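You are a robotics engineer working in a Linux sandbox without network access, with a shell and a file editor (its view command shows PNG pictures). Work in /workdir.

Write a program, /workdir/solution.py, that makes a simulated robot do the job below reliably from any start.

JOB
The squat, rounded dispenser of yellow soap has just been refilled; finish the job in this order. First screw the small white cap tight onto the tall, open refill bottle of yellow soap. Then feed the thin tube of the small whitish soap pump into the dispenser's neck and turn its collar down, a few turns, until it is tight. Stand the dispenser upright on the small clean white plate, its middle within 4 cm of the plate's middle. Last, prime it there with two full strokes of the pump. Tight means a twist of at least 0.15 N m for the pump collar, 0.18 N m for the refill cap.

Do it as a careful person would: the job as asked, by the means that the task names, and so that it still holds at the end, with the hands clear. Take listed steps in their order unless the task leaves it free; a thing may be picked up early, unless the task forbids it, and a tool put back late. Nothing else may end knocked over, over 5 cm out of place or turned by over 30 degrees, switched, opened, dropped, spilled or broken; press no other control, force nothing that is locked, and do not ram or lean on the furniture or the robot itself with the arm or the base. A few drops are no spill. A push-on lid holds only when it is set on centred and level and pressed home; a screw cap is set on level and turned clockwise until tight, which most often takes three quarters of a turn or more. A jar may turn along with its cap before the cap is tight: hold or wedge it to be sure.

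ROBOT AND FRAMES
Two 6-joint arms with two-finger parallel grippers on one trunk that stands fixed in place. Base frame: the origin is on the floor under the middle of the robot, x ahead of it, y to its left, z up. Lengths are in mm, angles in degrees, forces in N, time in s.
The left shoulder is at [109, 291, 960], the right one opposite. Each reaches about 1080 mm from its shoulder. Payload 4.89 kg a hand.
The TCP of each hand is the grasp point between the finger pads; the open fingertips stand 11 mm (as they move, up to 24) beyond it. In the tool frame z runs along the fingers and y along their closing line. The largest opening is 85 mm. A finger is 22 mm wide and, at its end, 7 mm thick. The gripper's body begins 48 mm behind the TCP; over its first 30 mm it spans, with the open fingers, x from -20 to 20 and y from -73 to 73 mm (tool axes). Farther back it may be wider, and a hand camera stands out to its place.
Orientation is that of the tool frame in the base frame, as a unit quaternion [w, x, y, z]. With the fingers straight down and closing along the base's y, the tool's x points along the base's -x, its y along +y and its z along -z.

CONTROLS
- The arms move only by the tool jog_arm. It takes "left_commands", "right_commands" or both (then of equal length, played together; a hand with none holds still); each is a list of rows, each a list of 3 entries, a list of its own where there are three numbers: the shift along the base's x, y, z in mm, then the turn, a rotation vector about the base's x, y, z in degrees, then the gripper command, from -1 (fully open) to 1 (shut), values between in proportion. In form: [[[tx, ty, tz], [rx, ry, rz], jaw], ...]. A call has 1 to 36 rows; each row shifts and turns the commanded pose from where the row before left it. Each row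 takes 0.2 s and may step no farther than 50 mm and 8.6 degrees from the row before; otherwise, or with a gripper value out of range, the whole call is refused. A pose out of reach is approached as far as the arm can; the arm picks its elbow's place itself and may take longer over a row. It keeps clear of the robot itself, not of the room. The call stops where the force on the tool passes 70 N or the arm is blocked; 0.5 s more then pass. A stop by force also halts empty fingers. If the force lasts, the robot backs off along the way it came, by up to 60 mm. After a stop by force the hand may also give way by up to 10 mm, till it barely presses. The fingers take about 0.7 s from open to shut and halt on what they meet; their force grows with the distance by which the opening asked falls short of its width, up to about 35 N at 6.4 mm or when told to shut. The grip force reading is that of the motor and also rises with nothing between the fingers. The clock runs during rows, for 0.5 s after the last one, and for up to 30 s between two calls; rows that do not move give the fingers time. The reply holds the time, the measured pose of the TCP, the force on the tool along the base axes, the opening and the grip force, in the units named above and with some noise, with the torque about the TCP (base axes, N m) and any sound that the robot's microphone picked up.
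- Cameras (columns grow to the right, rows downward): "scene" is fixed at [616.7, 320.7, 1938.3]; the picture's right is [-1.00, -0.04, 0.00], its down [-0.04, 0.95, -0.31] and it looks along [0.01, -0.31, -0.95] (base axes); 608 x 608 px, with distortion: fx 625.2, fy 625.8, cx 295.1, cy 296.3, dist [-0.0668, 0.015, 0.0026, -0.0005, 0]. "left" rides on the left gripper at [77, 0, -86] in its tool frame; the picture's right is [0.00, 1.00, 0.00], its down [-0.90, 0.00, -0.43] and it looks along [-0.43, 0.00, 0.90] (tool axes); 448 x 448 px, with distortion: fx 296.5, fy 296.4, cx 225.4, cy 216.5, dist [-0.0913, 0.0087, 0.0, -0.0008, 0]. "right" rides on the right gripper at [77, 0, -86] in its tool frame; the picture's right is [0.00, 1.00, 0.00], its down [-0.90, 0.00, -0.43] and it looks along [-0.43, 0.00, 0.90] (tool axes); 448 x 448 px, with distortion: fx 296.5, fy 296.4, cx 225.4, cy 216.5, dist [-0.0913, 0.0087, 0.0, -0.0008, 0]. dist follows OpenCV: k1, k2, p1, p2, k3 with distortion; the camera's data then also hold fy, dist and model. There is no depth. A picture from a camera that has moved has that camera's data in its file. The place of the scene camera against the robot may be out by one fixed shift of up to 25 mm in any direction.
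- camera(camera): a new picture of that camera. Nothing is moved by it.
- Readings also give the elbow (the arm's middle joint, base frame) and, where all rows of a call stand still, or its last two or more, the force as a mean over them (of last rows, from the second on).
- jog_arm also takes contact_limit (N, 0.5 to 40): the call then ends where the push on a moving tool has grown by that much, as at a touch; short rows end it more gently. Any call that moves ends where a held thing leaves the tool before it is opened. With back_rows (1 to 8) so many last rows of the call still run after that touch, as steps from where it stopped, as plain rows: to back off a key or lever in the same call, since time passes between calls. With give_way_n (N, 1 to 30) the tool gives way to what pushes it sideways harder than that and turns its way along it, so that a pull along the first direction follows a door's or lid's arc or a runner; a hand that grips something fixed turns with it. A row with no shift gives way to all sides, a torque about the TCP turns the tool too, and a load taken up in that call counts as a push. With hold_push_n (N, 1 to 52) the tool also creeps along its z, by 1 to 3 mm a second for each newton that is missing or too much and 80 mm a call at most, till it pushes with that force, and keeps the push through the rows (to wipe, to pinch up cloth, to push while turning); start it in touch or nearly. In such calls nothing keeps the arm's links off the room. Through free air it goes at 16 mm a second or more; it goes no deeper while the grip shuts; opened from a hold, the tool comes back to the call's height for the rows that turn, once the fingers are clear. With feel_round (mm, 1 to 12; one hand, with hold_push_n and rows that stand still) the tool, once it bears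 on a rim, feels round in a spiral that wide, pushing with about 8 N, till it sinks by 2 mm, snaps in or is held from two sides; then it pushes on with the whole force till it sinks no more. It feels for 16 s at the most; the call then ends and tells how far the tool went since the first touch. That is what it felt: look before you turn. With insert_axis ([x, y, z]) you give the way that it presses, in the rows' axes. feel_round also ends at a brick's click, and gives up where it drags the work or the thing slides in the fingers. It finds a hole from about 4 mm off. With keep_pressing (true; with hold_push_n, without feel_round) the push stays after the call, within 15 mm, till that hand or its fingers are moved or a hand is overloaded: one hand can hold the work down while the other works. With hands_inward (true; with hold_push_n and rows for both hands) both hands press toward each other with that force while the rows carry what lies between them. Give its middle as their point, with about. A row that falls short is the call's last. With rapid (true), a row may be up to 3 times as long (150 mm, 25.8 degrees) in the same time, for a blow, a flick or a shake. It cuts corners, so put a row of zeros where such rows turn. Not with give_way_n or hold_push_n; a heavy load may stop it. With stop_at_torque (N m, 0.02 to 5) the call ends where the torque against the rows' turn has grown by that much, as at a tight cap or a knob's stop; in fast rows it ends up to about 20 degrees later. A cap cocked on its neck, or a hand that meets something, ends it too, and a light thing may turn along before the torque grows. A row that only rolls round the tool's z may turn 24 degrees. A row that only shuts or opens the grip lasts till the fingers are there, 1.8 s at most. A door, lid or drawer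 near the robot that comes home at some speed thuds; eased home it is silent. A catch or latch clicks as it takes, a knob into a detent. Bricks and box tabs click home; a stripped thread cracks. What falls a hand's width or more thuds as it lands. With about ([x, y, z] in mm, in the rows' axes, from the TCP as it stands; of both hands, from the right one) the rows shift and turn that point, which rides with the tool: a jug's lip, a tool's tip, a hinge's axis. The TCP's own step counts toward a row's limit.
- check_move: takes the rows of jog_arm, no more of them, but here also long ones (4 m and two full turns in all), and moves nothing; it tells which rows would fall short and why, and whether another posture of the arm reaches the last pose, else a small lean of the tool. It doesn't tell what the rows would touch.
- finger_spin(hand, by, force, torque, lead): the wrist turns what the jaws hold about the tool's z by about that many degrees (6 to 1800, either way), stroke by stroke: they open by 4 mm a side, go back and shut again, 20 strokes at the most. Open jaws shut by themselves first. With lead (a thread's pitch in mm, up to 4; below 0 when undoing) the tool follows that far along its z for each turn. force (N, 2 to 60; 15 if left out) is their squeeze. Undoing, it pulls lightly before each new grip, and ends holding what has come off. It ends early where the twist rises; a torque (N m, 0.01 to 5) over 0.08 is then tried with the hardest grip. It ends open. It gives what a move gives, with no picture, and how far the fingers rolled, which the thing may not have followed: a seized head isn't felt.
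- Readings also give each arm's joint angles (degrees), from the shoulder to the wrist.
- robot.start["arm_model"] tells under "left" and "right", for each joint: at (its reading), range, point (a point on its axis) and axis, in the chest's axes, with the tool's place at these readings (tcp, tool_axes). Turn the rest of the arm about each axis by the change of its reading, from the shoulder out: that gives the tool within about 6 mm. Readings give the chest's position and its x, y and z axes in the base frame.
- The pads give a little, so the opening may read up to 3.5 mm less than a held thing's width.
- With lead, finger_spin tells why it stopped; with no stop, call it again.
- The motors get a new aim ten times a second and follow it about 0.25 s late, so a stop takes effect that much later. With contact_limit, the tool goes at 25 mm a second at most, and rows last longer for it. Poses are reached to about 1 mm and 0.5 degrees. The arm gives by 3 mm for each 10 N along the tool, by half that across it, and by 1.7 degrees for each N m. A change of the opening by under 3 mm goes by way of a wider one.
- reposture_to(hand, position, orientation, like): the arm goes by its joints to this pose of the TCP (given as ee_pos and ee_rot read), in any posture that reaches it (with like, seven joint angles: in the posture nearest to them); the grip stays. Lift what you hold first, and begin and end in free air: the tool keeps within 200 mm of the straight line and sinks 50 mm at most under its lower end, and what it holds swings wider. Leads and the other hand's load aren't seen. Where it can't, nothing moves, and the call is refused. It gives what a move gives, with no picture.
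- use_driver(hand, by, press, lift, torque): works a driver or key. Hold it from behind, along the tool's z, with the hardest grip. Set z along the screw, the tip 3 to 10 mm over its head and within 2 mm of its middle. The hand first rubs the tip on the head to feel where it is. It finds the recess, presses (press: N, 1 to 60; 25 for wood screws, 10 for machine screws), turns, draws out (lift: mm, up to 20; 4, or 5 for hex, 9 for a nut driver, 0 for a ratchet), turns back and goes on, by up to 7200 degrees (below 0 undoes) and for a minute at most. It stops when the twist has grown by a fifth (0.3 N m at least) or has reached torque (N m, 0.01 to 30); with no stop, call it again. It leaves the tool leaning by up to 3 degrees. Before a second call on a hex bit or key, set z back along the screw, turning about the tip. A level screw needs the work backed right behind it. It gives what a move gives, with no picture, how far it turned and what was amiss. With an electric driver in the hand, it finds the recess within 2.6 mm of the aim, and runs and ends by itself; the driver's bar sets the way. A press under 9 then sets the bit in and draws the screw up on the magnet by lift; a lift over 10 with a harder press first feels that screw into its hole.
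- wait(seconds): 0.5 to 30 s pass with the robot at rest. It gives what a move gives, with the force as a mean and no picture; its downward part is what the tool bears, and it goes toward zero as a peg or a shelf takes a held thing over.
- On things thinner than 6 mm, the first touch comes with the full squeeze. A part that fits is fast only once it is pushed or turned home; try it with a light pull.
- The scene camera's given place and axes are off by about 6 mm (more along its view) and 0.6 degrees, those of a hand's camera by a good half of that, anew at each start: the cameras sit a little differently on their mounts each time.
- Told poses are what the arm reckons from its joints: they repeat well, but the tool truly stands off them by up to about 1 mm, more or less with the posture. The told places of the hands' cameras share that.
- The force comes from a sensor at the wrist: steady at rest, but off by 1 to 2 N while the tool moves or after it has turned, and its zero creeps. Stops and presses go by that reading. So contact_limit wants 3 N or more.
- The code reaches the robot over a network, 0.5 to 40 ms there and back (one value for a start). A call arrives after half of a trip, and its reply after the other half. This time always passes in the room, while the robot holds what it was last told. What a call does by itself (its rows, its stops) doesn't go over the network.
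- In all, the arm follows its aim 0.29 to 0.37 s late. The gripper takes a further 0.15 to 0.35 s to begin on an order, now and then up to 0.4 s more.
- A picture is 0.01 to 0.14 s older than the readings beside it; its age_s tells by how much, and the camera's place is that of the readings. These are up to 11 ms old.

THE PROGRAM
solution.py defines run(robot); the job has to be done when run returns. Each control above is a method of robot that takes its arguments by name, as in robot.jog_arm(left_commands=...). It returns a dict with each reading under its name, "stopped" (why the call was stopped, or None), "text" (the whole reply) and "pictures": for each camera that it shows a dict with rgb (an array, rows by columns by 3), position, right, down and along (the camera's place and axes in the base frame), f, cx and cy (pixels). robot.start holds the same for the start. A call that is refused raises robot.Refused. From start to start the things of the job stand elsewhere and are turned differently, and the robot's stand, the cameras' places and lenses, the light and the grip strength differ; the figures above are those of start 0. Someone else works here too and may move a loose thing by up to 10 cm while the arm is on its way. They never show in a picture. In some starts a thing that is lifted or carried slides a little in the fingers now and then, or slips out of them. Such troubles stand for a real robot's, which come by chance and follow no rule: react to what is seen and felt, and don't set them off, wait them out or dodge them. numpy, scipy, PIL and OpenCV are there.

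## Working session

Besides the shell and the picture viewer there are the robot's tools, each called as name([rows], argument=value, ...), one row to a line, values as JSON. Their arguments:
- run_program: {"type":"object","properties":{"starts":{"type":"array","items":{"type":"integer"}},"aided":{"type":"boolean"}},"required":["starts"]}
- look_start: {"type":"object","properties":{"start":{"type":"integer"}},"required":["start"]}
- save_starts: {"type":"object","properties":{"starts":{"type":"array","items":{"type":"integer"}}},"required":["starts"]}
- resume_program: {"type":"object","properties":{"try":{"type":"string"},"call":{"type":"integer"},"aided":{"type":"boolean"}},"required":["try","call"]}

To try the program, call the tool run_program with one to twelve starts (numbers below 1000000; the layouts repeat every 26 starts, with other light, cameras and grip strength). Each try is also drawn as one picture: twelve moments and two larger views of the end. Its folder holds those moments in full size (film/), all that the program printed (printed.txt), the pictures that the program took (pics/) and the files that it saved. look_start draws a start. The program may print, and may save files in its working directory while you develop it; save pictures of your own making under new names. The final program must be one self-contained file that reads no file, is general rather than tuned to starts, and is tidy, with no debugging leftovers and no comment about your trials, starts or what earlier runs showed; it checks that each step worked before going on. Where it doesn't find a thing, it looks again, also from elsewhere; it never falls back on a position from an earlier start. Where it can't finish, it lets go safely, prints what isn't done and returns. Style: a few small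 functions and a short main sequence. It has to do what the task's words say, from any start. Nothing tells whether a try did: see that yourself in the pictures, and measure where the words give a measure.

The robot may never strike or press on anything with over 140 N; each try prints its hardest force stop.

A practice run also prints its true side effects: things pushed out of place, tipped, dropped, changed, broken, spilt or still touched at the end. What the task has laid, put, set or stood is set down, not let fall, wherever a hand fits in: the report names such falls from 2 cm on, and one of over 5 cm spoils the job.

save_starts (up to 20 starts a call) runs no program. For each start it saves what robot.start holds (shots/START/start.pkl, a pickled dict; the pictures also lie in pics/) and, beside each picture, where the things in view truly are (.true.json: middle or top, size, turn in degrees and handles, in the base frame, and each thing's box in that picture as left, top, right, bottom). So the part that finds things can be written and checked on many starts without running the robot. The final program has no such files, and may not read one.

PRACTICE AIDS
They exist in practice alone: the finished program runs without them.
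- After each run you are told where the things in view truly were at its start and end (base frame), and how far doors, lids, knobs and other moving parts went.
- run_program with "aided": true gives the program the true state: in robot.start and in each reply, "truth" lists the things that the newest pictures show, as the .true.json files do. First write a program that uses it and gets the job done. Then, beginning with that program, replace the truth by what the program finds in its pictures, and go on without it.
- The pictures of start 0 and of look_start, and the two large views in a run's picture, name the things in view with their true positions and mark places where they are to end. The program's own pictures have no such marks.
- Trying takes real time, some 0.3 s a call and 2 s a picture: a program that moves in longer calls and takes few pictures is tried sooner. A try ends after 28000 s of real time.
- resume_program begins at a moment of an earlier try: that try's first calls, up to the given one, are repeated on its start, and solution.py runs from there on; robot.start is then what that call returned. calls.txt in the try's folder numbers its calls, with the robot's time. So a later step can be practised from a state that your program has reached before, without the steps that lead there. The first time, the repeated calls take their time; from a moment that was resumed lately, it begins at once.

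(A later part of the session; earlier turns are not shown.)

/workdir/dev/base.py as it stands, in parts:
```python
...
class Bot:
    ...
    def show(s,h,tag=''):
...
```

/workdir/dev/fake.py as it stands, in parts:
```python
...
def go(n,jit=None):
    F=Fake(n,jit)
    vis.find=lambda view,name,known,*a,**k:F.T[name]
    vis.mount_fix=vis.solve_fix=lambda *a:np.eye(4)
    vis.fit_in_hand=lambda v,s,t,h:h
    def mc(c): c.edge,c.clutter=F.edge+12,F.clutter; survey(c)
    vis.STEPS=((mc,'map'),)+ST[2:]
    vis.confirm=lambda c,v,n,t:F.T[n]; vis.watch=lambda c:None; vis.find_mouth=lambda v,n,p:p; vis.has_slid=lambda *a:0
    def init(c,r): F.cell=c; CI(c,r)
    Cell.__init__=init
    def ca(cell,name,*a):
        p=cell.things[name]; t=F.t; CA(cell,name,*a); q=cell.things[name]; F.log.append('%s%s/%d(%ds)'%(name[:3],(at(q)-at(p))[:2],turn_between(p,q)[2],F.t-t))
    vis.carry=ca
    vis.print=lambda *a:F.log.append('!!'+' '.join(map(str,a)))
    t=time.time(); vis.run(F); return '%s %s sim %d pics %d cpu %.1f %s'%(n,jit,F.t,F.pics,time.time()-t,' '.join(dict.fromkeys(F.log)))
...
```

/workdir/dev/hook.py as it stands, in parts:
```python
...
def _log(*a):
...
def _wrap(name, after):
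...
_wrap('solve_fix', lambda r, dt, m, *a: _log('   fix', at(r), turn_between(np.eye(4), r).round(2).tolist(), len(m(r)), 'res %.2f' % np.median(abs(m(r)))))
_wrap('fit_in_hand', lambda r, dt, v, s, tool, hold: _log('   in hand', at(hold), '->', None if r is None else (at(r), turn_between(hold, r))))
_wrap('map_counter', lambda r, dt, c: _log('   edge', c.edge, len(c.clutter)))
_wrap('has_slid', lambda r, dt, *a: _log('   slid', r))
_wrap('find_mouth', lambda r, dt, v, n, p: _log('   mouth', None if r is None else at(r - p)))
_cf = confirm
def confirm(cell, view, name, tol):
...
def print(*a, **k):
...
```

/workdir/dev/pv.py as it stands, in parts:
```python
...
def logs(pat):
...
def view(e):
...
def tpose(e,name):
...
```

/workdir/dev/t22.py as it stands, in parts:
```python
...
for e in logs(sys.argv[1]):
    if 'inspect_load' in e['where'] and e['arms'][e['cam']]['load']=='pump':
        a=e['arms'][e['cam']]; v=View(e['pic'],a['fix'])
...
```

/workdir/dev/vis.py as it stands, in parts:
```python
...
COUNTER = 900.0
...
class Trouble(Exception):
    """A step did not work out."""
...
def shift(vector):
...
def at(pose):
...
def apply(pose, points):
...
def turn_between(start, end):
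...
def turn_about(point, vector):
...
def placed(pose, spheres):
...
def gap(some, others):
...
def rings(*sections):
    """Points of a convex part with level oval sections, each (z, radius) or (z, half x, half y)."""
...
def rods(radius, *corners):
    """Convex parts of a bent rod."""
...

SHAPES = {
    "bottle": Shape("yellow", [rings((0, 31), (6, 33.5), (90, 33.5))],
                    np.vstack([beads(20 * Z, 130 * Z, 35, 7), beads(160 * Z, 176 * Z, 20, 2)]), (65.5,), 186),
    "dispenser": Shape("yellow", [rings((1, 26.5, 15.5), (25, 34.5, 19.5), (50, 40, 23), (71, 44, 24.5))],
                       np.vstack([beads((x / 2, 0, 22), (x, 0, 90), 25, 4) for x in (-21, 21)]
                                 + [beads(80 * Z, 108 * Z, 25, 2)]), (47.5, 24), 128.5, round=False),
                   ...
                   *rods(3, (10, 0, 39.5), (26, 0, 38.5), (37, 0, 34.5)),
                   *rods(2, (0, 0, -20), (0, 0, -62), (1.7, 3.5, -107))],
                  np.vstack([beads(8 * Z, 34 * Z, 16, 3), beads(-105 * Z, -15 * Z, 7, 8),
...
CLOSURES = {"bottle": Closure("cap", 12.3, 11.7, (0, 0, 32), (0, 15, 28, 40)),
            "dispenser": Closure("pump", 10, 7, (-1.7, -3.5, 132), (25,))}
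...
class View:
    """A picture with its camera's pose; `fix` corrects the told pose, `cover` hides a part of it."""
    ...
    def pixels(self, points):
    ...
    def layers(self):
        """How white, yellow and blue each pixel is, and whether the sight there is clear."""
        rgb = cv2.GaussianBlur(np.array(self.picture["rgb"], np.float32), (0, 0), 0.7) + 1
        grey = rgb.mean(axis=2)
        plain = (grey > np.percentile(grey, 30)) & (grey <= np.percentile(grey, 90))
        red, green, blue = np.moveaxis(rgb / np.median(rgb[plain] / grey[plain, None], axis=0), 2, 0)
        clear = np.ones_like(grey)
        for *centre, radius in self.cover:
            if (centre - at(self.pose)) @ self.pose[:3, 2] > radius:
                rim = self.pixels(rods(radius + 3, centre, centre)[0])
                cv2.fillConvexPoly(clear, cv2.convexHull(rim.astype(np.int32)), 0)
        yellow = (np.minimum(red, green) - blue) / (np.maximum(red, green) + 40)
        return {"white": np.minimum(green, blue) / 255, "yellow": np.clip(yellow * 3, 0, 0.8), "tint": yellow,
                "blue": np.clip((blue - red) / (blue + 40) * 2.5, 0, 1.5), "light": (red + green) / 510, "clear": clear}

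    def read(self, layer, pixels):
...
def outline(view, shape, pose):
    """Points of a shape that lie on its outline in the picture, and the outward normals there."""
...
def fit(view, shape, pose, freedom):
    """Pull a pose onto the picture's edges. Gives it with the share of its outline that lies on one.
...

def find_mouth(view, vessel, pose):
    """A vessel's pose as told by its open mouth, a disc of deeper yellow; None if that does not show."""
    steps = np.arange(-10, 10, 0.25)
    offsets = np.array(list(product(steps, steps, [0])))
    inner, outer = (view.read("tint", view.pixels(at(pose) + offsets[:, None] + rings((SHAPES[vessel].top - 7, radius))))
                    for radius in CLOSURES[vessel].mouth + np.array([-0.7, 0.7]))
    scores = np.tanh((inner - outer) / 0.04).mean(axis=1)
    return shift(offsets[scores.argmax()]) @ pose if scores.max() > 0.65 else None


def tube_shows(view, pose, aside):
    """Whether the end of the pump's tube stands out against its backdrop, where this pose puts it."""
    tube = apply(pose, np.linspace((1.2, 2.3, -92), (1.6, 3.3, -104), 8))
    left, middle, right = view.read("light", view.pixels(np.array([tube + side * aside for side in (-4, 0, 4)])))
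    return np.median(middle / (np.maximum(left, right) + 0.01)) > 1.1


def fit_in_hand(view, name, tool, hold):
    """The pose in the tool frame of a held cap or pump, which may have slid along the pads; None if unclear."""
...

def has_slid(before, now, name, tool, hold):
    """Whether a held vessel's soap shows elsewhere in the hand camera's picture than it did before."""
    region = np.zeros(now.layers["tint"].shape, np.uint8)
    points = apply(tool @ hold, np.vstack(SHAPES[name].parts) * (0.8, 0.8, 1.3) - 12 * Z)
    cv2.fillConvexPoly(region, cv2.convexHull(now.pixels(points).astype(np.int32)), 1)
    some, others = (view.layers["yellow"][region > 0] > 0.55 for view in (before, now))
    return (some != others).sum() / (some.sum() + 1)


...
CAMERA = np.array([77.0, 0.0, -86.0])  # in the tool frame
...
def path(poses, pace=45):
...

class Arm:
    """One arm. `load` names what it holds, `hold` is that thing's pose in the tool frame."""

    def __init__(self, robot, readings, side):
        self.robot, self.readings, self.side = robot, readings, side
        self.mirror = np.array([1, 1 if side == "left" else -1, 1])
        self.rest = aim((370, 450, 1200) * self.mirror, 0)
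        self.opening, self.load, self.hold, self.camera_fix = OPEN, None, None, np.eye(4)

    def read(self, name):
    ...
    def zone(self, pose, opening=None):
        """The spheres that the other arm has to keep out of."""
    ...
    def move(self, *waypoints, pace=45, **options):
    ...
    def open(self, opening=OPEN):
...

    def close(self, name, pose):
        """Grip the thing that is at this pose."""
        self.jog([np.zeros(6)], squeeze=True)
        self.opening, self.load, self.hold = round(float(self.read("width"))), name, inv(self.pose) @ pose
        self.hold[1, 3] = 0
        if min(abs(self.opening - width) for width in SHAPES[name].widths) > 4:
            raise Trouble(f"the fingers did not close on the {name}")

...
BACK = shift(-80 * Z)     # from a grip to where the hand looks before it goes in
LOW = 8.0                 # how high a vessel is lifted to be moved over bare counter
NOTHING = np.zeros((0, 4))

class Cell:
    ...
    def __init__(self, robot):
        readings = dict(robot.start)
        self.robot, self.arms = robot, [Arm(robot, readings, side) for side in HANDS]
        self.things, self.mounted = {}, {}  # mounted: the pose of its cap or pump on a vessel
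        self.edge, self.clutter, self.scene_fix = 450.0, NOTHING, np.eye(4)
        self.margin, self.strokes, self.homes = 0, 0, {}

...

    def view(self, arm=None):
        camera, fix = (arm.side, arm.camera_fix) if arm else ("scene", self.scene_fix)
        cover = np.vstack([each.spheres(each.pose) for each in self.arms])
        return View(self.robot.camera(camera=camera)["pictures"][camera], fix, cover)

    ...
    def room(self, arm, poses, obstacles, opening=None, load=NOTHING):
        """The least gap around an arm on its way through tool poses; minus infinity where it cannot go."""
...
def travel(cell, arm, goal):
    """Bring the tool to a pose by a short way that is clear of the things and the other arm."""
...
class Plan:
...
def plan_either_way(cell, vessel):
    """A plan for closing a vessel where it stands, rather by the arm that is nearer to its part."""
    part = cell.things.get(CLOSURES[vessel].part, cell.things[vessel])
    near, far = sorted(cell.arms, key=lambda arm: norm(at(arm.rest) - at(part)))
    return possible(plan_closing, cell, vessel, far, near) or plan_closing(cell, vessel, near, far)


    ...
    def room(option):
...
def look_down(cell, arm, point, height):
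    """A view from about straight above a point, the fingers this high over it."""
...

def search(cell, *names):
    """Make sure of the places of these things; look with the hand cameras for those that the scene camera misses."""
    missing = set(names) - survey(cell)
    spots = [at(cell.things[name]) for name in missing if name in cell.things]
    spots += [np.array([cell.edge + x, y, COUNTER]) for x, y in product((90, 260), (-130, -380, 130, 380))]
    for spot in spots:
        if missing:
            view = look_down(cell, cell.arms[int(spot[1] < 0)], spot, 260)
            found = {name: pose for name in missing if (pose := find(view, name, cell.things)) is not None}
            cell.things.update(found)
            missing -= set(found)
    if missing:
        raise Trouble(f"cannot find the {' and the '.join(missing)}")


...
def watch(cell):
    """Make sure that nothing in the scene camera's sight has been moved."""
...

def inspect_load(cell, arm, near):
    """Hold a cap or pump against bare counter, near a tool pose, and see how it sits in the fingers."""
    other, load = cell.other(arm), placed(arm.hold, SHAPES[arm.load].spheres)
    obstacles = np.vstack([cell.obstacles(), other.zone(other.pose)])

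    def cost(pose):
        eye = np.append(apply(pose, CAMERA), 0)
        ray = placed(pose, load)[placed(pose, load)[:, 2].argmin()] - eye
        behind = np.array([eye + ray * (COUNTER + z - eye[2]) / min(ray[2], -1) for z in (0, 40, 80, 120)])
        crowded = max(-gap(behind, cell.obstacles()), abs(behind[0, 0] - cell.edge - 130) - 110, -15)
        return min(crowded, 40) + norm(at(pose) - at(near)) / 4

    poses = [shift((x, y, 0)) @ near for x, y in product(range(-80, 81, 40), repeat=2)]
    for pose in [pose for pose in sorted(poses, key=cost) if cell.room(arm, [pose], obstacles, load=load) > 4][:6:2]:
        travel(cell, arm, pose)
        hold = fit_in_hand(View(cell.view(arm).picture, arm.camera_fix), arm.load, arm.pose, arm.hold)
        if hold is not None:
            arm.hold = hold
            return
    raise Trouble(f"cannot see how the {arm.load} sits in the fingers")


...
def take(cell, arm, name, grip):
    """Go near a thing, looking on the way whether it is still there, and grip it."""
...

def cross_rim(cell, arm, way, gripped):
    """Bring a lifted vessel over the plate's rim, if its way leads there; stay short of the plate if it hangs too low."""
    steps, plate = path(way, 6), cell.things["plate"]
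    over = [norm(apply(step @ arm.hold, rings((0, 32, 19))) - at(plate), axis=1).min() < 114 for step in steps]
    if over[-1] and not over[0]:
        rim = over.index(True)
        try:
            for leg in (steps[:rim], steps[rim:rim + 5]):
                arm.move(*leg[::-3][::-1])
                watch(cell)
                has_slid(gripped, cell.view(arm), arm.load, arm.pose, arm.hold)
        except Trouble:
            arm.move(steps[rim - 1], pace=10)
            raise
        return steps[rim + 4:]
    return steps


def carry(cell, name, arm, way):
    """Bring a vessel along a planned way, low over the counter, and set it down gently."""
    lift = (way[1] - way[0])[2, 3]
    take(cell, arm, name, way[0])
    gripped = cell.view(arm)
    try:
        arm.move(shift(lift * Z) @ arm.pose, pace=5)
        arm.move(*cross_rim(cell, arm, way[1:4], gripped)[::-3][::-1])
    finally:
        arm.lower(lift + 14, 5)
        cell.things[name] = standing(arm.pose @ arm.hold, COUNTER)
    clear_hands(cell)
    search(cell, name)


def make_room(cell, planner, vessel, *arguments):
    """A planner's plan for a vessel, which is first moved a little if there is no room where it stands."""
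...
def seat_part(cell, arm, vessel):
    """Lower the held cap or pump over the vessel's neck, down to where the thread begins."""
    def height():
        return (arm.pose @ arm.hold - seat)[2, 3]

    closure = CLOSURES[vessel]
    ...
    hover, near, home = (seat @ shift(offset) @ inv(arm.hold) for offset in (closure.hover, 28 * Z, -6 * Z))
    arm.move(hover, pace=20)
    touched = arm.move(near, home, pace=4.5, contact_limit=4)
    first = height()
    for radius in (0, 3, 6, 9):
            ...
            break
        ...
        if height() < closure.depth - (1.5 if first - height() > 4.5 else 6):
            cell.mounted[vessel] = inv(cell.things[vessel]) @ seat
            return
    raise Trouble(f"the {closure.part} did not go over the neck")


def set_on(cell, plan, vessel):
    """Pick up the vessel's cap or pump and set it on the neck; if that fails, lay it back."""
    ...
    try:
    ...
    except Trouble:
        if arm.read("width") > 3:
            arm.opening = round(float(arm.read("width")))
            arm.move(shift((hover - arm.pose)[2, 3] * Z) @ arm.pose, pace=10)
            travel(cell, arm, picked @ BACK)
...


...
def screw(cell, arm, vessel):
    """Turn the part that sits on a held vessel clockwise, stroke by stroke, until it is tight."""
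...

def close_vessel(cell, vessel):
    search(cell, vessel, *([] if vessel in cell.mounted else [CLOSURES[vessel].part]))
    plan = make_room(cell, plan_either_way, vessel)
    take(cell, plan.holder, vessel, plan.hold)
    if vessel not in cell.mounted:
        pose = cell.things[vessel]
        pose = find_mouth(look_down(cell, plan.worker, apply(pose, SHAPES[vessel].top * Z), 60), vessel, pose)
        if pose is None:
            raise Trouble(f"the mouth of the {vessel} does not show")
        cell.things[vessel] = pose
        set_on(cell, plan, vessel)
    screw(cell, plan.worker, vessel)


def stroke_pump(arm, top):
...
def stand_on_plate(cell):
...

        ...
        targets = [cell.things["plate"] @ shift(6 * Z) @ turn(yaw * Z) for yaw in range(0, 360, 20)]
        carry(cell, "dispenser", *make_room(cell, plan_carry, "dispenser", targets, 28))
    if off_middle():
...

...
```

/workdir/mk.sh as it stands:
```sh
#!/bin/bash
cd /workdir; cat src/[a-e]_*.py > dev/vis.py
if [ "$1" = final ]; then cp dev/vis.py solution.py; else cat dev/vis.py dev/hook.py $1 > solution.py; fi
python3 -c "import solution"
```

View /workdir/v/a.png

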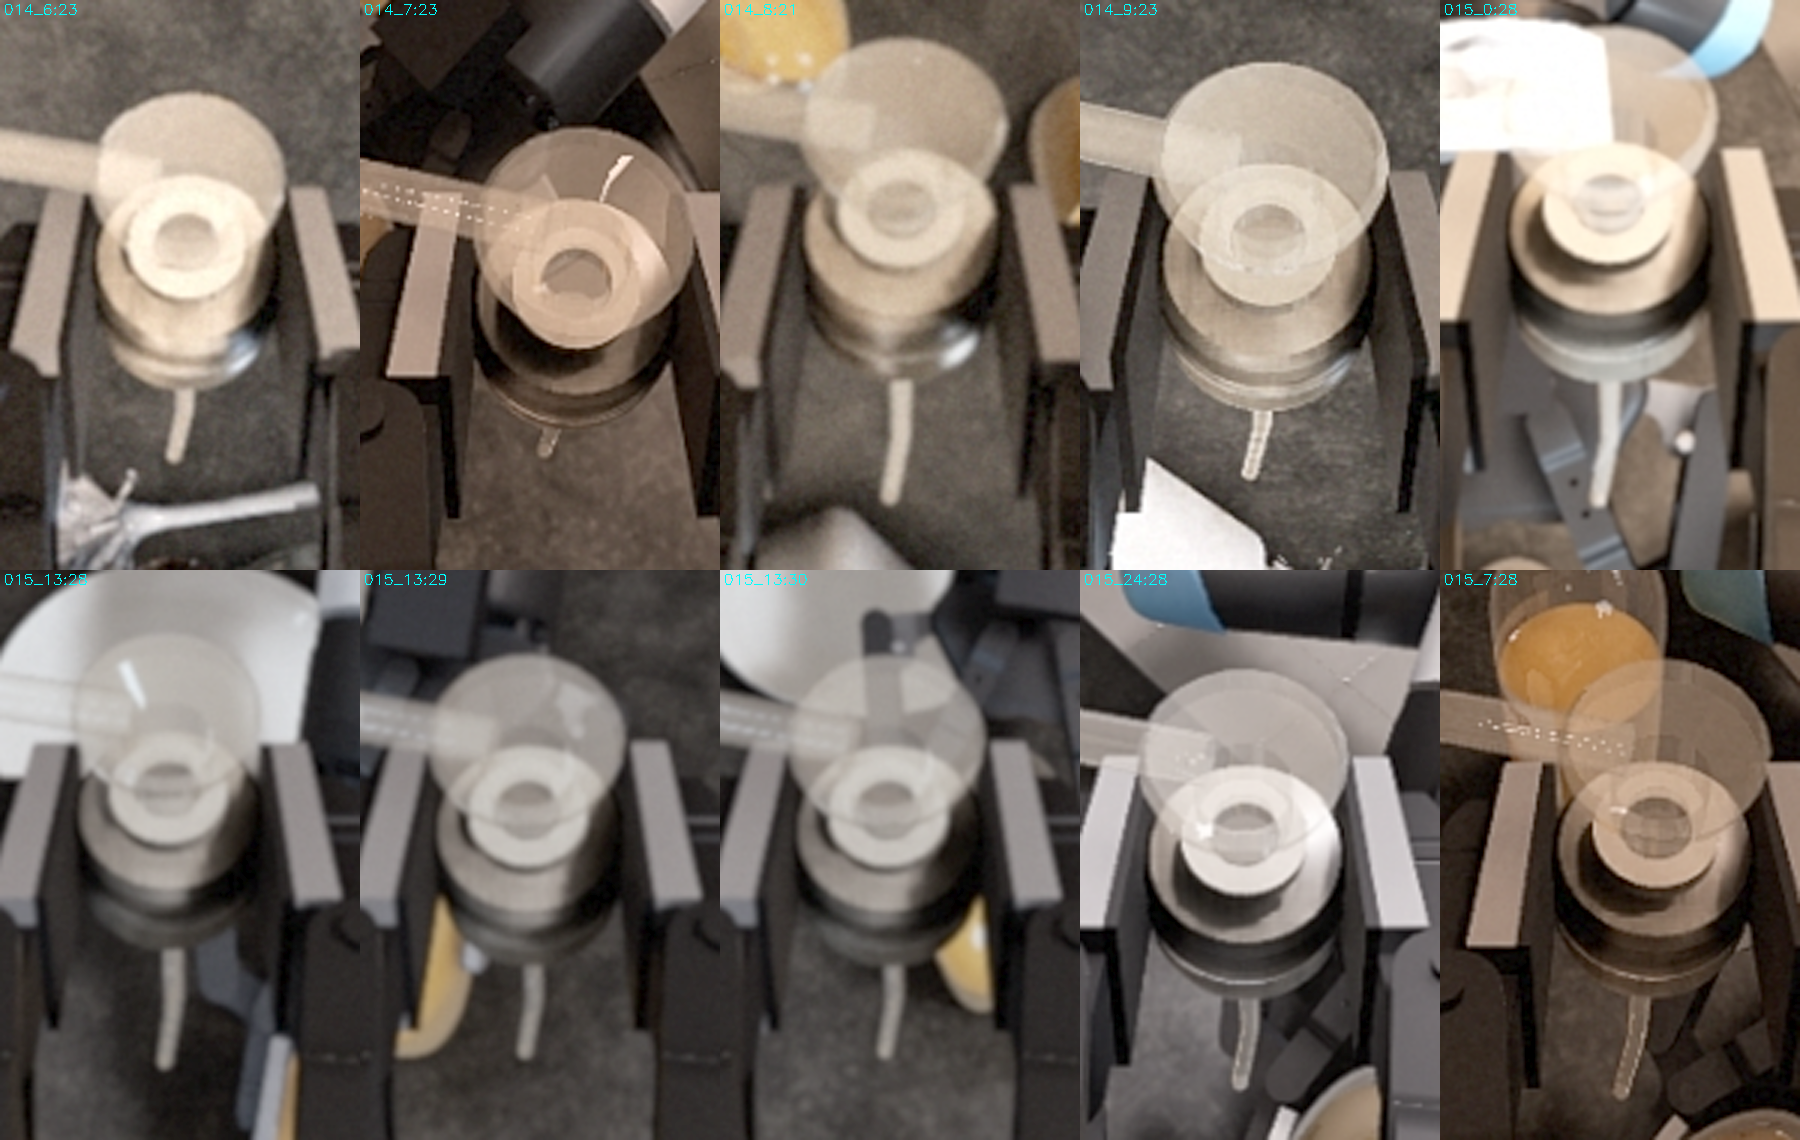

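```bash
cd /workdir && cat > dev/t24.py <<'EOF'
import sys; sys.path.insert(0,'dev')
from pv import *
def match(view, layer, pose, inner, outer, reach):
    steps = np.linspace(-reach, reach, 81)
    offsets = np.array(list(product(steps, steps, [0])))
    high, low = (view.read(layer, view.pixels(apply(pose, points) + offsets[:, None])) for points in (inner, outer))
    scores = np.tanh((high - low) / 0.04).mean(axis=1)
    return offsets[scores.argmax()], scores.max()
zr=float(sys.argv[2]); R=float(sys.argv[3])
TIP=np.array([1.7,3.5,-107])
for e in logs(sys.argv[1]):
    if e['cam']!='scene' and e['arms'][e['cam']]['load']=='pump':
        a=e['arms'][e['cam']]; v=View(e['pic'],a['fix']); P=tpose(e,'pump'); last=a['pose']@a['hold']
        if P is None: continue
        v.layers['shade']=np.log(v.layers['light']+0.04)/6
        o1,s1=match(v,'shade',last,rings((zr,R-.7),(zr,4.8)),rings((zr,R+.7),(zr,3.2)),10)
        tube=np.linspace((1.3,2.6,-95),TIP,4); 
        side=inv(last)[:3,:3]@a['pose'][:3,1]
        inner=np.vstack([tube,tube,[TIP]*4]); outer=np.vstack([tube+4*side,tube-4*side,np.linspace(TIP-11*Z-2*side,TIP-11*Z+2*side,4)])
        o2,s2=match(v,'shade',shift(o1)@last,inner,outer,16)
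        old=fit_in_hand(v,'pump',a['pose'],a['hold'])
        f=lambda Q,p:(apply(Q,p)-apply(P,p))
        print('%-10s'%e['id'],'before',f(last,zr*Z),f(last,TIP)[:2],'| ring %.2f'%s1,(f(last,zr*Z)+o1)[:2],'tip %.2f'%s2,(f(last,TIP)+o1+o2)[:2],'| old',*(() if old is None else (f(a['pose']@old,0*Z),f(a['pose']@old,TIP)[:2])))
EOF
python3 dev/t24.py '01[345]*' 23 8.3
```

```text
013_0:23   before [ 0.4 -0.1 -0.2] [-0.3  0.4] | ring 0.46 [-1.6 -1.3] tip 1.00 [-1.5  0.8] | old [-1.2  0.8  1.4] [-1.9  1. ]
013_12:22  before [ 0.9  0.1 -0.2] [ 0.9 -0.2] | ring 0.46 [0.2 1.1] tip 0.87 [9.8 7.6] | old
013_14:21  before [ 0.6  0.7 -2.7] [ 1.1 -0.2] | ring 0.54 [0.9 2.4] tip 0.86 [-8.3 -5.6] | old [-0.7  0.8  2. ] [-0.1  0.5]
013_3:21   before [-0.   0.2 -0.8] [-0.2  0.7] | ring 0.57 [-1.   0.5] tip 0.98 [-0.8  1.3] | old [-0.4  1.5  1.3] [-0.9  1.3]
014_1:27   before [ 0.6  1.2 -0.8] [-0.2  2.5] | ring 0.65 [0.6 0.7] tip 0.61 [11.8 18. ] | old
014_10:23  before [0.2 0.3 0.4] [1.5 0.1] | ring 0.59 [-0.6 -0.2] tip 0.98 [-0.5  0.4] | old [-0.4  0.2  0.5] [ 0.5 -0.1]
014_11:23  before [0.2 0.5 0.1] [ 1.4 -0.2] | ring 0.67 [-0.  -0.3] tip 1.00 [ 1.2 -0.9] | old [ 0.1 -0.3  0.6] [ 0.7 -1.1]
014_15:23  before [-0.1  0.1  0. ] [-1.   0.6] | ring 0.65 [-1.4  0.4] tip 1.00 [-0.6  1.7] | old [-2.  -0.2  0.9] [-3.2 -0.4]
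014_2:21   before [ 2.3  0.8 -1.1] [2.2 0.9] | ring 0.57 [2.8 1. ] tip 1.00 [5.5 1.9] | old [1.4 0.1 2.7] [1.4 0.2]
014_4:21   before [-0.2  0.5 -0.5] [-0.3  0.3] | ring 0.56 [-2.7 -0.7] tip 1.00 [-1.6  0.2] | old [-1.9  0.4  0. ] [-2.4 -0.6]
014_5:23   before [ 0.1  0.1 -1.9] [0.9 3.5] | ring 0.57 [0.1 0.6] tip 1.00 [-2.3 -2.4] | old [-0.8  0.   0.7] [-1.8  0.2]
014_6:23   before [0.6 0.9 0. ] [1.  1.2] | ring 0.54 [0.4 2.1] tip 1.00 [1.9 3.7] | old [-0.6  0.5  3.8] [-0.5  0.8]
014_7:23   before [-1.  -2.4 -0.6] [2.5 6.6] | ring 0.59 [-1.8 -1.4] tip 0.98 [-0.6  0.4] | old [-0.9 -0.2  1.1] [-1.4 -0.6]
014_8:21   before [2.5 3.4 1.7] [-0.7 -1.1] | ring 0.55 [-0.  -2.6] tip 1.00 [8.8 8.9] | old [ 0.4 -1.3 -1.3] [-1.  -2.7]
014_9:23   before [ 1.5  1.2 -0.8] [1.7 1.3] | ring 0.50 [1.  0.4] tip 1.00 [4.  2.9] | old [ 0.5 -0.2  2.5] [ 0.6 -0.2]
015_0:28   before [-0.1  0.1 -0.2] [-0.4  0.8] | ring 0.42 [-1.9 -1.4] tip 1.00 [-1.3  0.9] | old [-0.7  1.4  1.9] [-1.   2.1]
015_13:28  before [-0.1  0.2 -1.3] [ 0.2 -0.4] | ring 0.61 [1.4 0.5] tip 1.00 [0.5 1.9] | old
015_13:29  before [ 2.2 -1.9 -0.6] [-1.7  0.8] | ring 0.63 [0.7 0.6] tip 1.00 [0.4 0.9] | old
015_13:30  before [ 2.7 -1.5 -0.9] [-1.3  1.5] | ring 0.63 [1.2 0.7] tip 1.00 [0.8 1.3] | old [-0.8  1.5  1.6] [-0.8  1.2]
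015_24:28  before [-3.  -2.6 -1.7] [-0.5  1.5] | ring 0.53 [-1.8 -0.6] tip 0.99 [-0.8  2.3] | old [-0.6  0.9  0.5] [-0.9  2.1]
015_7:28   before [0.6 0.9 0.3] [-0.8  0.6] | ring 0.66 [-0.9 -0.9] tip 0.99 [-0.7 -0.7] | old [-2.1 -1.5  0.9] [-5.3 -5.8]
```

```bash
cd /workdir && cat > dev/t24.py <<'EOF'
import sys; sys.path.insert(0,'dev')
from pv import *
def match(view, layer, pose, inner, outer, reach):
    steps = np.linspace(-reach, reach, 81)
    offsets = np.array(list(product(steps, steps, [0])))
    high, low = (view.read(layer, view.pixels(apply(pose, points + offsets[:, None]))) for points in (inner, outer))
    scores = np.tanh((high - low) / 0.04).mean(axis=1)
    return offsets[scores.argmax()], scores.max()
TIP=np.array([1.7,3.5,-107])
E=[]
for e in logs(sys.argv[1]):
    if e['cam']!='scene' and e['arms'][e['cam']]['load']=='pump':
        a=e['arms'][e['cam']]; v=View(e['pic'],a['fix']); P=tpose(e,'pump'); last=a['pose']@a['hold']
        if P is None: continue
        v.layers['shade']=np.log(v.layers['light']+0.04)/8
        E.append((e,a,v,P,last))
if len(sys.argv)==2:
  for r in np.arange(2.5,14.5,.5):
    print(r,[np.mean([match(v,'shade',P,rings((23,r-s*.7)),rings((23,r+s*.7)),3)[1] for e,a,v,P,last in E[::2]]).round(2) for s in (1,-1)])
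  sys.exit()
zr=float(sys.argv[2]); R=float(sys.argv[3]); r=float(sys.argv[4])
for e,a,v,P,last in E:
        o1,s1=match(v,'shade',last,rings((zr,R-.7),(zr,r+.7)),rings((zr,R+.7),(zr,r-.7)),10)
        tube=np.linspace((1.3,2.6,-95),TIP,4); 
        side=X
        inner=np.vstack([tube,tube,[TIP]*4]); outer=np.vstack([tube+4*side,tube-4*side,np.linspace(TIP-11*Z-2*side,TIP-11*Z+2*side,4)])
        o2,s2=match(v,'shade',last@shift(o1),inner,outer,16)
        f=lambda Q,p:(apply(Q,p)-apply(P,p))@last[:3,:3]
        print('%-10s'%e['id'],'before',f(last,zr*Z),f(last,TIP)[:2],'| ring %.2f'%s1,(f(last,zr*Z)+o1)[:2],'tip %.2f'%s2,(f(last,TIP)+o1+o2)[:2])
EOF
python3 dev/t24.py '01[345]*' | tr -d '\n' | sed 's/np.float64//g'; echo; python3 dev/t24.py '01[345]*' 23 8.3 4
```

```text
2.5 [np.float32(0.2), np.float32(0.46)]3.0 [np.float32(0.24), np.float32(0.43)]3.5 [np.float32(0.28), np.float32(0.45)]4.0 [np.float32(0.32), np.float32(0.49)]4.5 [np.float32(0.34), np.float32(0.55)]5.0 [np.float32(0.35), np.float32(0.46)]5.5 [np.float32(0.34), np.float32(0.29)]6.0 [np.float32(0.3), np.float32(0.17)]6.5 [np.float32(0.28), np.float32(0.16)]7.0 [np.float32(0.38), np.float32(0.23)]7.5 [np.float32(0.5), np.float32(0.25)]8.0 [np.float32(0.56), np.float32(0.24)]8.5 [np.float32(0.54), np.float32(0.19)]9.0 [np.float32(0.63), np.float32(0.15)]9.5 [np.float32(0.63), np.float32(0.12)]10.0 [np.float32(0.55), np.float32(0.04)]10.5 [np.float32(0.5), np.float32(0.03)]11.0 [np.float32(0.52), np.float32(0.07)]11.5 [np.float32(0.6), np.float32(0.11)]12.0 [np.float32(0.7), np.float32(0.15)]12.5 [np.float32(0.69), np.float32(0.22)]13.0 [np.float32(0.52), np.float32(0.24)]13.5 [np.float32(0.39), np.float32(0.22)]14.0 [np.float32(0.26), np.float32(0.18)]
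013_0:23   before [ 0.4  0.1 -0.2] [-0.4  0.3] | ring 0.40 [-1.1 -1.4] tip 0.98 [-1.5  0.4]
013_12:22  before [-0.1  0.3 -0.9] [0.2 0.4] | ring 0.39 [-1.1 -0.2] tip 0.80 [-1.6 13.1]
013_14:21  before [ 0.5 -1.8 -2.1] [ 1.6 -2.1] | ring 0.45 [-1. -1.] tip 0.85 [ -0.7 -10.2]
013_3:21   before [-0.2  0.2 -0.8] [-0.6  0.4] | ring 0.49 [-0.9 -0.3] tip 0.93 [-0.9  0.7]
014_1:27   before [-0.1 -0.1 -1.6] [-1.8  0.7] | ring 0.53 [ 0.4 -0.6] tip 0.77 [13.1 15. ]
014_10:23  before [-0.1  0.3  0.4] [1. 1.] | ring 0.52 [-0.3 -0.7] tip 0.95 [-0.4  0. ]
014_11:23  before [-0.2  0.3 -0.4] [0.8 1.4] | ring 0.56 [ 0.3 -0.2] tip 1.00 [1.3 1.3]
014_15:23  before [-0.2 -0.  -0. ] [-1.1 -0.4] | ring 0.55 [-1.2 -0.8] tip 0.99 [-1.7  0. ]
014_2:21   before [ 0.6  0.4 -2.5] [0.5 0.4] | ring 0.46 [0.6 0.9] tip 1.00 [0.9 2.9]
014_4:21   before [-0.5  0.3 -0.5] [-0.4 -0. ] | ring 0.51 [-1.2 -2. ] tip 0.98 [-1.2 -0.7]
014_5:23   before [ 0.5 -1.5 -1.1] [-2.5  4.3] | ring 0.48 [-0.  -1.2] tip 0.98 [-0.6  0.1]
014_6:23   before [-0.1  0.6 -0.9] [-0.3  1.5] | ring 0.45 [-1.1  1.1] tip 1.00 [-1.3  3.2]
014_7:23   before [ 0.8 -2.5 -0.6] [-2.3  6.6] | ring 0.52 [-0.2 -2. ] tip 0.93 [-0.5  0.3]
014_8:21   before [-0.8  3.5 -2.8] [ 2.7 -8.6] | ring 0.43 [ 2.2 -1.5] tip 0.99 [2.1 0.4]
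014_9:23   before [ 0.2  0.4 -2. ] [0.2 0.8] | ring 0.41 [ 0.5 -0.1] tip 1.00 [0.8 3.1]
015_0:28   before [-0.2  0.  -0.2] [-0.8  0.5] | ring 0.35 [-0.7 -2. ] tip 0.99 [-1.3  0.5]
015_13:28  before [ 0.1  0.2 -1.3] [-0.1 -0.4] | ring 0.51 [ 1.6 -0.3] tip 1.00 [1.8 1.1]
015_13:29  before [ 0.7 -2.8 -0.6] [-1.   1.6] | ring 0.54 [ 1.  -0.1] tip 1.00 [0.9 0.8]
015_13:30  before [ 1.3 -2.8 -0.9] [-0.2  2. ] | ring 0.54 [ 1.3 -0. ] tip 0.99 [1.4 0.7]
015_24:28  before [ 0.7 -3.9 -1.7] [-1.5  0.3] | ring 0.45 [-0.3 -1.9] tip 0.97 [-2.5  0.3]
015_7:28   before [-0.2  1.1  0.3] [-1.  -0.1] | ring 0.56 [-0.2 -1.4] tip 0.97 [ 0.2 -1. ]
```

```bash
cd /workdir && for p in "23 8.0 4.5" "23 9 4.5" "25 8.6 4.4" "23 8.6 4.5"; do echo $p; python3 dev/t24.py '01[345]*' $p | sed 's/.*| ring//; s/[][]/ /g' | awk '{s+=$1; e=sqrt($2*$2+$3*$3); m+=e; if(e>x)x=e; bx+=$2; by+=$3; if(mn==""||$1<mn)mn=$1} END{print s/NR,mn,m/NR,x,bx/NR,by/NR}'; done; python3 dev/pv.py '01[34]*' '013_12:22 |013_14:21 |014_1:27 ' ':'
```

```text
23 8.0 4.5
0.53 0.40 1.18449 2.42074 -0.0809524 -0.442857
23 9 4.5
0.487619 0.39 1.48208 2.75862 -0.2 -1.06667
25 8.6 4.4
0.504762 0.39 1.1467 2.28035 -0.42381 0.0857143
23 8.6 4.5
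0.515714 0.40 1.31275 2.84253 -0.104762 -0.709524
```

View /workdir/v/a.png

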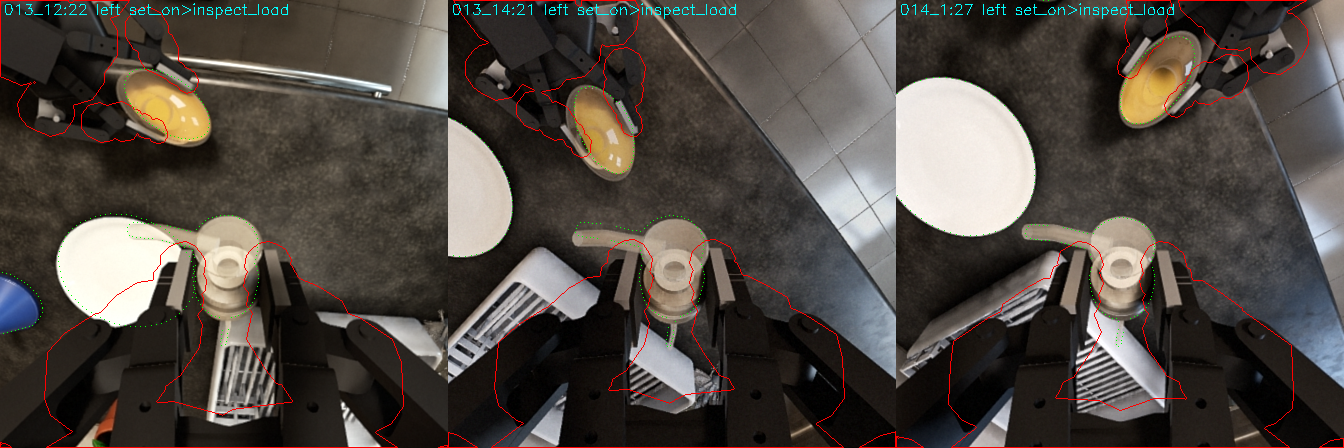

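```bash
cd /workdir && python3 - <<'EOF'
import sys; sys.path.insert(0,'dev'); from ed import *
fun(B,'find_mouth','''
def match(view, layer, pose, inner, outer, reach):
    """The shift across a pose's axis at which its inner points read most above its outer ones, and a score up to 1."""
    steps = np.linspace(-reach, reach, 81)
    offsets = np.array(list(product(steps, steps, [0])))
    high, low = (view.read(layer, view.pixels(apply(pose, points + offsets[:, None]))) for points in (inner, outer))
    scores = np.tanh((high - low) / 0.04).mean(axis=1)
    return offsets[scores.argmax()], scores.max()


def find_mouth(view, vessel, pose):
    """A vessel's pose as told by its open mouth, a disc of deeper yellow; None if that does not show."""
    height, radius = SHAPES[vessel].top - 7, CLOSURES[vessel].mouth
    offset, score = match(view, "tint", pose, rings((height, radius - 0.7)), rings((height, radius + 0.7)), 10)
    return pose @ shift(offset) if score > 0.65 else None
''')
fun(B,'tube_shows','''
def find_held_pump(view, pose):
    """The pose of a held pump, by the white ring on its collar and the end of its tube; None if they do not show."""
    ring, ring_score = match(view, "shade", pose, rings((24, 7.5), (24, 5.2)), rings((24, 8.9), (24, 3.8)), 10)
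    pose = pose @ shift(ring)
    tube, beyond = np.linspace((1.3, 2.6, -95), TUBE_END, 4), TUBE_END + np.linspace((-2, 0, -11), (2, 0, -11), 4)
    end, end_score = match(view, "shade", pose, np.vstack([tube, tube, [TUBE_END] * 4]),
                           np.vstack([tube + 4 * X, tube - 4 * X, beyond]), 16)
    tilt = np.degrees(np.cross(end, Z) / (24 - TUBE_END[2]))
    return pose @ turn_about(24 * Z, tilt) if ring_score > 0.3 and end_score > 0.9 else None
''')
fun(B,'fit_in_hand','''
def find_held_cap(view, pose):
    pose, quality = fit(view, SHAPES["cap"], pose, 3 * np.eye(6)[:3])
    return pose if quality > 0.7 else None
''')
fun(B,'has_slid','''
def soap_level(view, pose):
    """How high the soap seems to stand at the near end of a dispenser that is thought to be at this pose."""
    end, heights = 44 * np.sign((at(view.pose) - at(pose)) @ pose[:3, 0]), np.arange(25, 85, 0.5)
    pixels = view.pixels(apply(pose, np.array([[(end, y, z) for y in range(-6, 7)] for z in heights])))
    paleness = np.median(np.log((view.read("white", pixels) + 0.01) ** 2 / view.read("light", pixels)), axis=1)
    return heights[np.argmax(paleness[4:] - paleness[:-4]) + 2]
''')
sub(B,'''        yellow = (np.minimum(red, green) - blue) / (np.maximum(red, green) + 40)
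        return {"white": np.minimum(green, blue) / 255, "yellow": np.clip(yellow * 3, 0, 0.8), "tint": yellow,
                "blue": np.clip((blue - red) / (blue + 40) * 2.5, 0, 1.5), "light": (red + green) / 510, "clear": clear}
''','''        tint, light = (np.minimum(red, green) - blue) / (np.maximum(red, green) + 40), (red + green) / 510
        return {"white": np.minimum(green, blue) / 255, "blue": np.clip((blue - red) / (blue + 40) * 2.5, 0, 1.5),
                "tint": tint, "yellow": np.clip(tint * 3, 0, 0.8),
                "light": light, "shade": np.log(light + 0.04) / 8, "clear": clear}
''')
sub(A,"*rods(2, (0, 0, -20), (0, 0, -62), (1.7, 3.5, -107))]","*rods(2, (0, 0, -20), (0, 0, -62), TUBE_END)]")
sub(A,"SHAPES = {","TUBE_END = np.array([1.7, 3.5, -107])\nSHAPES = {")
EOF
cat src/[a-e]_*.py > dev/vis.py; cat > dev/t25.py <<'EOF'
import sys; sys.path.insert(0,'dev')
from pv import *
for e in logs(sys.argv[1]):
    if e['cam']!='scene' and e['arms'][e['cam']]['load']=='dispenser' and 'make_room' not in e['where']:
        a=e['arms'][e['cam']]; v=View(e['pic'],a['fix']); pose=a['pose']@a['hold']
        end, heights = 44 * np.sign((at(v.pose) - at(pose)) @ pose[:3, 0]), np.arange(25, 85, 0.5)
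        pixels = v.pixels(apply(pose, np.array([[(end, y, z) for y in range(-6, 7)] for z in heights])))
        p = np.median(np.log((v.read("white", pixels) + 0.01) ** 2 / v.read("light", pixels)), axis=1); d=p[4:]-p[:-4]; h=heights[2:-2]
        P=tpose(e,'dispenser')
        print(e['id'],soap_level(v,pose),'%.2f'%d.max(),'other %.2f'%d[abs(h-h[d.argmax()])>4].max(), None if P is None else at(pose-P))
    if e['cam']!='scene' and e['arms'][e['cam']]['load']=='cap' and len(sys.argv)>2:
        a=e['arms'][e['cam']]; v=View(e['pic'],a['fix']); pose=a['pose']@a['hold']; P=tpose(e,'cap'); q=find_held_cap(v,pose)
        print(e['id'],at(pose-P)@a['pose'][:3,:3],None if q is None else at(q-P)@a['pose'][:3,:3], e['truth']['refill cap'].get('tilt'))
EOF
python3 dev/t25.py '01[345]*' c
```

```text
013_0:16 [ 0.1 -0.3 -0.2] [-0.1 -0.9 -0.5] 0
013_12:17 [ 3.7  0.8 -6.7] [ 4.3  1.6 -9.3] 27
013_14:16 [  6.4   0.2 -14.6] [  7.2   0.8 -16. ] 40
013_3:16 [ 4.1 -0.3 -9.3] None 28
014_1:16 [-0.7 -0.1 -0.3] [-1.8 -0.5  0.3] 0
014_10:16 [ 1.1 -0.4  0. ] [-0.3 -0.5  0.3] 0
014_11:16 [ 0.3 -0.4 -0.3] [-1.6  0.1  0.7] 1
014_15:16 [ 0.5 -0.1 -0. ] [-0.6 -0.5  0.6] 0
014_2:16 [-1.4  0.4  0.2] [-1.8  1.2 -0.1] 1
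014_4:16 [-0.9 -0.3  0.5] [-0.4 -0.9  0.3] 0
014_5:16 [ 4.8  0.3 -7.7] [ 3.6  0.5 -7.8] 28
014_6:16 [ 0.9  0.  -0.1] [-0.6  1.4  0.1] 0
014_7:16 [-0.2  0.8 -0.1] [-1.5  0.3  1.1] 1
014_8:16 [-1.6  0.6  0.7] [-2.8  0.6  0.5] 1
014_9:16 [-1.1  0.   0.3] [-1.9 -0.3  0.6] 0
015_0:17 [-0.   0.2 -0.2] [ 0.1 -0.9 -0.5] 1
015_0:32 73.5 0.95 other 0.06 [-0.1 -0.1  0. ]
015_0:34 73.0 1.03 other 0.05 [ 0.3 -0.4  0.6]
015_0:36 73.0 1.15 other 0.04 [ 0.7 -0.7  0.2]
015_13:17 [-0.9  0.6  0.7] [-0.1  1.6 -0.3] 0
015_13:34 73.0 1.06 other 0.17 [-0.4  0.8 -0. ]
015_13:36 75.0 0.94 other 0.18 [-0.7  0.2 -0.6]
015_13:38 75.0 1.01 other 0.17 [ 0.2  0.2 -0.1]
015_24:17 [-0.5 -0.7  0.2] [-1.9  1.1  1.2] 0
015_24:32 72.5 1.62 other 0.28 [0.3 0.2 0. ]
015_24:34 73.0 1.69 other 0.22 [2.2 0.7 0.9]
015_24:36 72.5 1.57 other 0.19 [0.7 1.4 0.8]
015_7:17 [-0.3  1.  -0.5] [-1.  -0.4 -0.1] 1
015_7:32 73.0 1.85 other 0.40 [0.3 0.3 0. ]
015_7:34 72.5 1.78 other 0.48 [-0.   1.1  0.8]
015_7:36 72.5 1.83 other 0.41 [0.1 0.5 0.2]
```

```bash
cd /workdir && python3 - <<'EOF'
import sys; sys.path.insert(0,'dev'); from ed import *
fun(E,'inspect_load','''
def inspect_load(cell, arm, near):
    """Hold a cap or pump against bare counter, near a tool pose, and see whether it has slid in the fingers."""
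    other, load = cell.other(arm), placed(arm.hold, SHAPES[arm.load].spheres)
    obstacles = np.vstack([cell.obstacles(), other.zone(other.pose)])

    def cost(pose):
        eye, tip = np.append(apply(pose, CAMERA), 0), min(placed(pose, load), key=lambda sphere: sphere[2])
        behind = np.array([eye + (tip - eye) * (COUNTER + z - eye[2]) / min(tip[2] - eye[2], -1) for z in (0, 40, 80, 120)])
        crowded = max(-gap(behind, cell.obstacles()), abs(behind[0, 0] - cell.edge - 130) - 110, -15)
        return min(crowded, 40) + norm(at(pose) - at(near)) / 4 + max(cell.edge + 90 - tip[0], 0) / 3

    poses = [shift((x, y, 0)) @ near for x, y in product(range(-80, 81, 40), repeat=2)]
    for pose in [pose for pose in sorted(poses, key=cost) if cell.room(arm, [pose], obstacles, load=load) > 4][:6:2] or [near]:
        travel(cell, arm, pose)
        finder = find_held_cap if arm.load == "cap" else find_held_pump
        seen = finder(View(cell.view(arm).picture, arm.camera_fix), arm.pose @ arm.hold)
        if seen is not None:
            arm.note_hold(seen)
            return
''')
sub(C,'''        self.opening, self.load, self.hold = round(float(self.read("width"))), name, inv(self.pose) @ pose
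        self.hold[1, 3] = 0
''','''        self.opening, self.load = round(float(self.read("width"))), name
        self.note_hold(pose)
''')
sub(C,'''    def close(self, name, pose):''','''    def note_hold(self, pose):
        """Note where the held thing is. Along their closing line, the fingers centre it."""
        self.hold = inv(self.pose) @ pose
        self.hold[1, 3] = 0

    def close(self, name, pose):''')
fun(E,'cross_rim','''
def cross_rim(cell, arm, steps):
    """Follow a way up to the plate's rim and over it, if it leads there. Gives the rest of the way.

    If the dispenser hangs too low for that, or the plate has been moved, the hand ends short of the plate.
    """
    foot, plate = rings((0, 32, 19)), at(cell.things["plate"])
    over = [norm(apply(step @ arm.hold, foot) - plate, axis=1).min() < 114 for step in steps]
    if over[0] or not over[-1]:
        return steps
    rim = over.index(True)
    try:
        for leg in (steps[:rim], steps[rim:rim + 5]):
            arm.move(*thinned(leg))
            watch(cell)
            if soap_level(cell.view(arm), arm.pose @ arm.hold) < 65:
                raise Trouble("the dispenser has slid down in the fingers")
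    except Trouble:
        arm.move(steps[rim - 1], pace=10)
        raise
    return steps[rim + 4:]
''')
sub(E,'''    gripped = cell.view(arm)
''','')
sub(E,"arm.move(*cross_rim(cell, arm, way[1:4], gripped)[::-3][::-1])","arm.move(*thinned(cross_rim(cell, arm, path(way[1:4], 6))))")
sub(C,'''class Arm:''','''def thinned(poses):
    """Every third pose, ending on the last."""
    return poses[::-3][::-1]


class Arm:''')
sub(E,'"dispenser", targets, 28))','"dispenser", targets, HIGH))')
sub(D,'''LOW = 8.0                 # how high a vessel is lifted to be moved over bare counter
''','''LOW, HIGH = 8.0, 32.0     # how high a vessel is lifted: over bare counter, over the plate's rim
''')
fun(E,'close_vessel','''
def close_vessel(cell, vessel):
    search(cell, vessel)
    if vessel in cell.mounted and look_at_mouth(cell, cell.nearest(at(cell.things[vessel])), vessel):
        del cell.mounted[vessel]
    if vessel not in cell.mounted:
        search(cell, CLOSURES[vessel].part)
    plan = make_room(cell, plan_either_way, vessel)
    take(cell, plan.holder, vessel, plan.hold)
    if vessel not in cell.mounted:
        look_at_mouth(cell, plan.worker, vessel)
        set_on(cell, plan, vessel)
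    screw(cell, plan.worker, vessel)
''')
sub(E,'''def search(cell, *names):''','''def look_at_mouth(cell, arm, vessel):
    """Tell whether a vessel's mouth shows open, and if so take its place from that."""
    pose = cell.things[vessel]
    seen = find_mouth(look_down(cell, arm, apply(pose, SHAPES[vessel].top * Z), 60), vessel, pose)
    cell.things[vessel] = pose if seen is None else seen
    return seen is not None


def search(cell, *names):''')
sub(E,"look_down(cell, cell.arms[int(spot[1] < 0)], spot, 260)","look_down(cell, cell.nearest(spot), spot, 260)")
sub(D,'''    def view(self, arm=None):''','''    def nearest(self, point):
        return self.arms[int(point[1] < 0)]

    def view(self, arm=None):''')
sub(D,'''    part = cell.things.get(CLOSURES[vessel].part, cell.things[vessel])
    near, far = sorted(cell.arms, key=lambda arm: norm(at(arm.rest) - at(part)))
''','''    near = cell.nearest(at(cell.things.get(CLOSURES[vessel].part, cell.things[vessel])))
    far = cell.other(near)
''')
sub(E,'''    arm.move(hover, pace=20)
''','''    cell.mounted[vessel], cell.turned = inv(cell.things[vessel]) @ seat, 0
    arm.move(hover, pace=20)
''')
sub(E,'''            cell.mounted[vessel] = inv(cell.things[vessel]) @ seat
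            return
''','''            return
''')
sub(E,'''        if arm.read("width") > 3:
''','''        if arm.read("width") > 3:
            cell.mounted.pop(vessel, None)
''')
sub(D,"self.margin, self.strokes, self.homes = 0, 0, {}","self.margin, self.turned, self.strokes, self.homes = 0, 0, 0, {}")
h='dev/hook.py'
s=open(h).read()
s='\n'.join(l for l in s.split('\n') if "_wrap('fit_in_hand'" not in l and "_wrap('has_slid'" not in l)
s=s.replace("_cf = confirm","""for _n in ('find_held_cap', 'find_held_pump'): _wrap(_n, lambda r, dt, v, p: _log('   in hand', None if r is None else (at(r - p), turn_between(p, r))))
_wrap('soap_level', lambda r, dt, *a: _log('   level', r))
_cf = confirm""")
open(h,'w').write(s)
sub('dev/fake.py',"vis.fit_in_hand=lambda v,s,t,h:h","vis.find_held_cap=vis.find_held_pump=lambda v,p:p")
sub('dev/fake.py',"vis.has_slid=lambda *a:0","vis.soap_level=lambda *a:73")
EOF
./mk.sh; python3 dev/fake.py | grep -c '!!'; cat dev/x1.py; grep -n "" runs/015_start7/calls.txt | sed -n '1,3p;40,48p' | cut -c1-150; python3 - <<'EOF'
import sys; sys.path.insert(0,'dev')
from pv import *
for e in logs('015*'):
    if 'cross_rim>watch' in e['where']:
        v=view(e); p=e['things']['plate']; print(e['id'],v.read("clear",v.pixels(apply(p,outline(v,SHAPES['plate'],p)[0]))[None]).mean().round(2),end='; ')
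EOF
```

```text
0
def _run(robot):
    c=Cell(robot); L,R=c.arms; rng=np.random.default_rng(0); out=[]
    def probe(arm,*way):
        poses=[arm.pose]+path([arm.pose,*way[:-1]])+line(way[-2],way[-1],14)
        poses=poses[:37]
        if c.room(arm,poses,np.array([[5000.,0,0,1]]))<-1000: return 0
        rows=[[list(map(float,at(b)-at(a))),list(map(float,turn_between(a,b))),1-arm.opening/42.5] for a,b in zip(poses,poses[1:])]
        r=robot.check_move(**{arm.side+'_commands':rows})
        o=c.other(arm); out.append((arm.side,poses,o.pose,arm.opening,o.opening,{k:v for k,v in r.items() if k!='pictures'})); return 1
    R.move(aim((370,-450,1290),0)); L.move(aim((500,150,1290),0),aim((520,50,1230),-20,50))
    n=0
    while n<90:
        h,l=rng.uniform(-60,50),rng.choice([30,45,58,65]); p=np.array([620,rng.uniform(-350,300),rng.uniform(970,1080)])
        n+=probe(L,aim(p,h,l),aim(p-[330,0,0],h,l))
    L.opening=66
    for hh in (-45,0):
        L.move(aim((640,-120,1180),hh,65)); R.opening=58; R.move(aim((560,-330,1250),0)); n=0
        while n<70:
            h,l=rng.uniform(-180,180),rng.choice([0,15,30,60]); S=L.spheres(L.pose); s=S[rng.integers(18,len(S)-6),:3]
            d=rng.normal(size=3)+[0,-1,.5]; d/=norm(d); P=aim(s,h,l,-rng.uniform(0,200))
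            n+=probe(R,shift(d*230)@P,P)
    pickle.dump(out,open('probe.pkl','wb'))
1:1 1.9 s jog_arm
2:2 4.5 s jog_arm
3:3 4.5 s camera
40:40 63.1 s jog_arm
41:41 63.1 s camera
42:42 65.3 s jog_arm
43:43 67.3 s jog_arm
44:44 85.8 s jog_arm
45:45 87.7 s jog_arm
46:46 89.2 s jog_arm
47:47 93.3 s jog_arm
48:48 94.8 s jog_arm
015_0:33 0.84; 015_0:35 0.73; 015_13:35 1.0; 015_13:37 0.93; 015_24:33 1.0; 015_24:35 0.93; 015_7:33 0.95; 015_7:35 0.89; 
```

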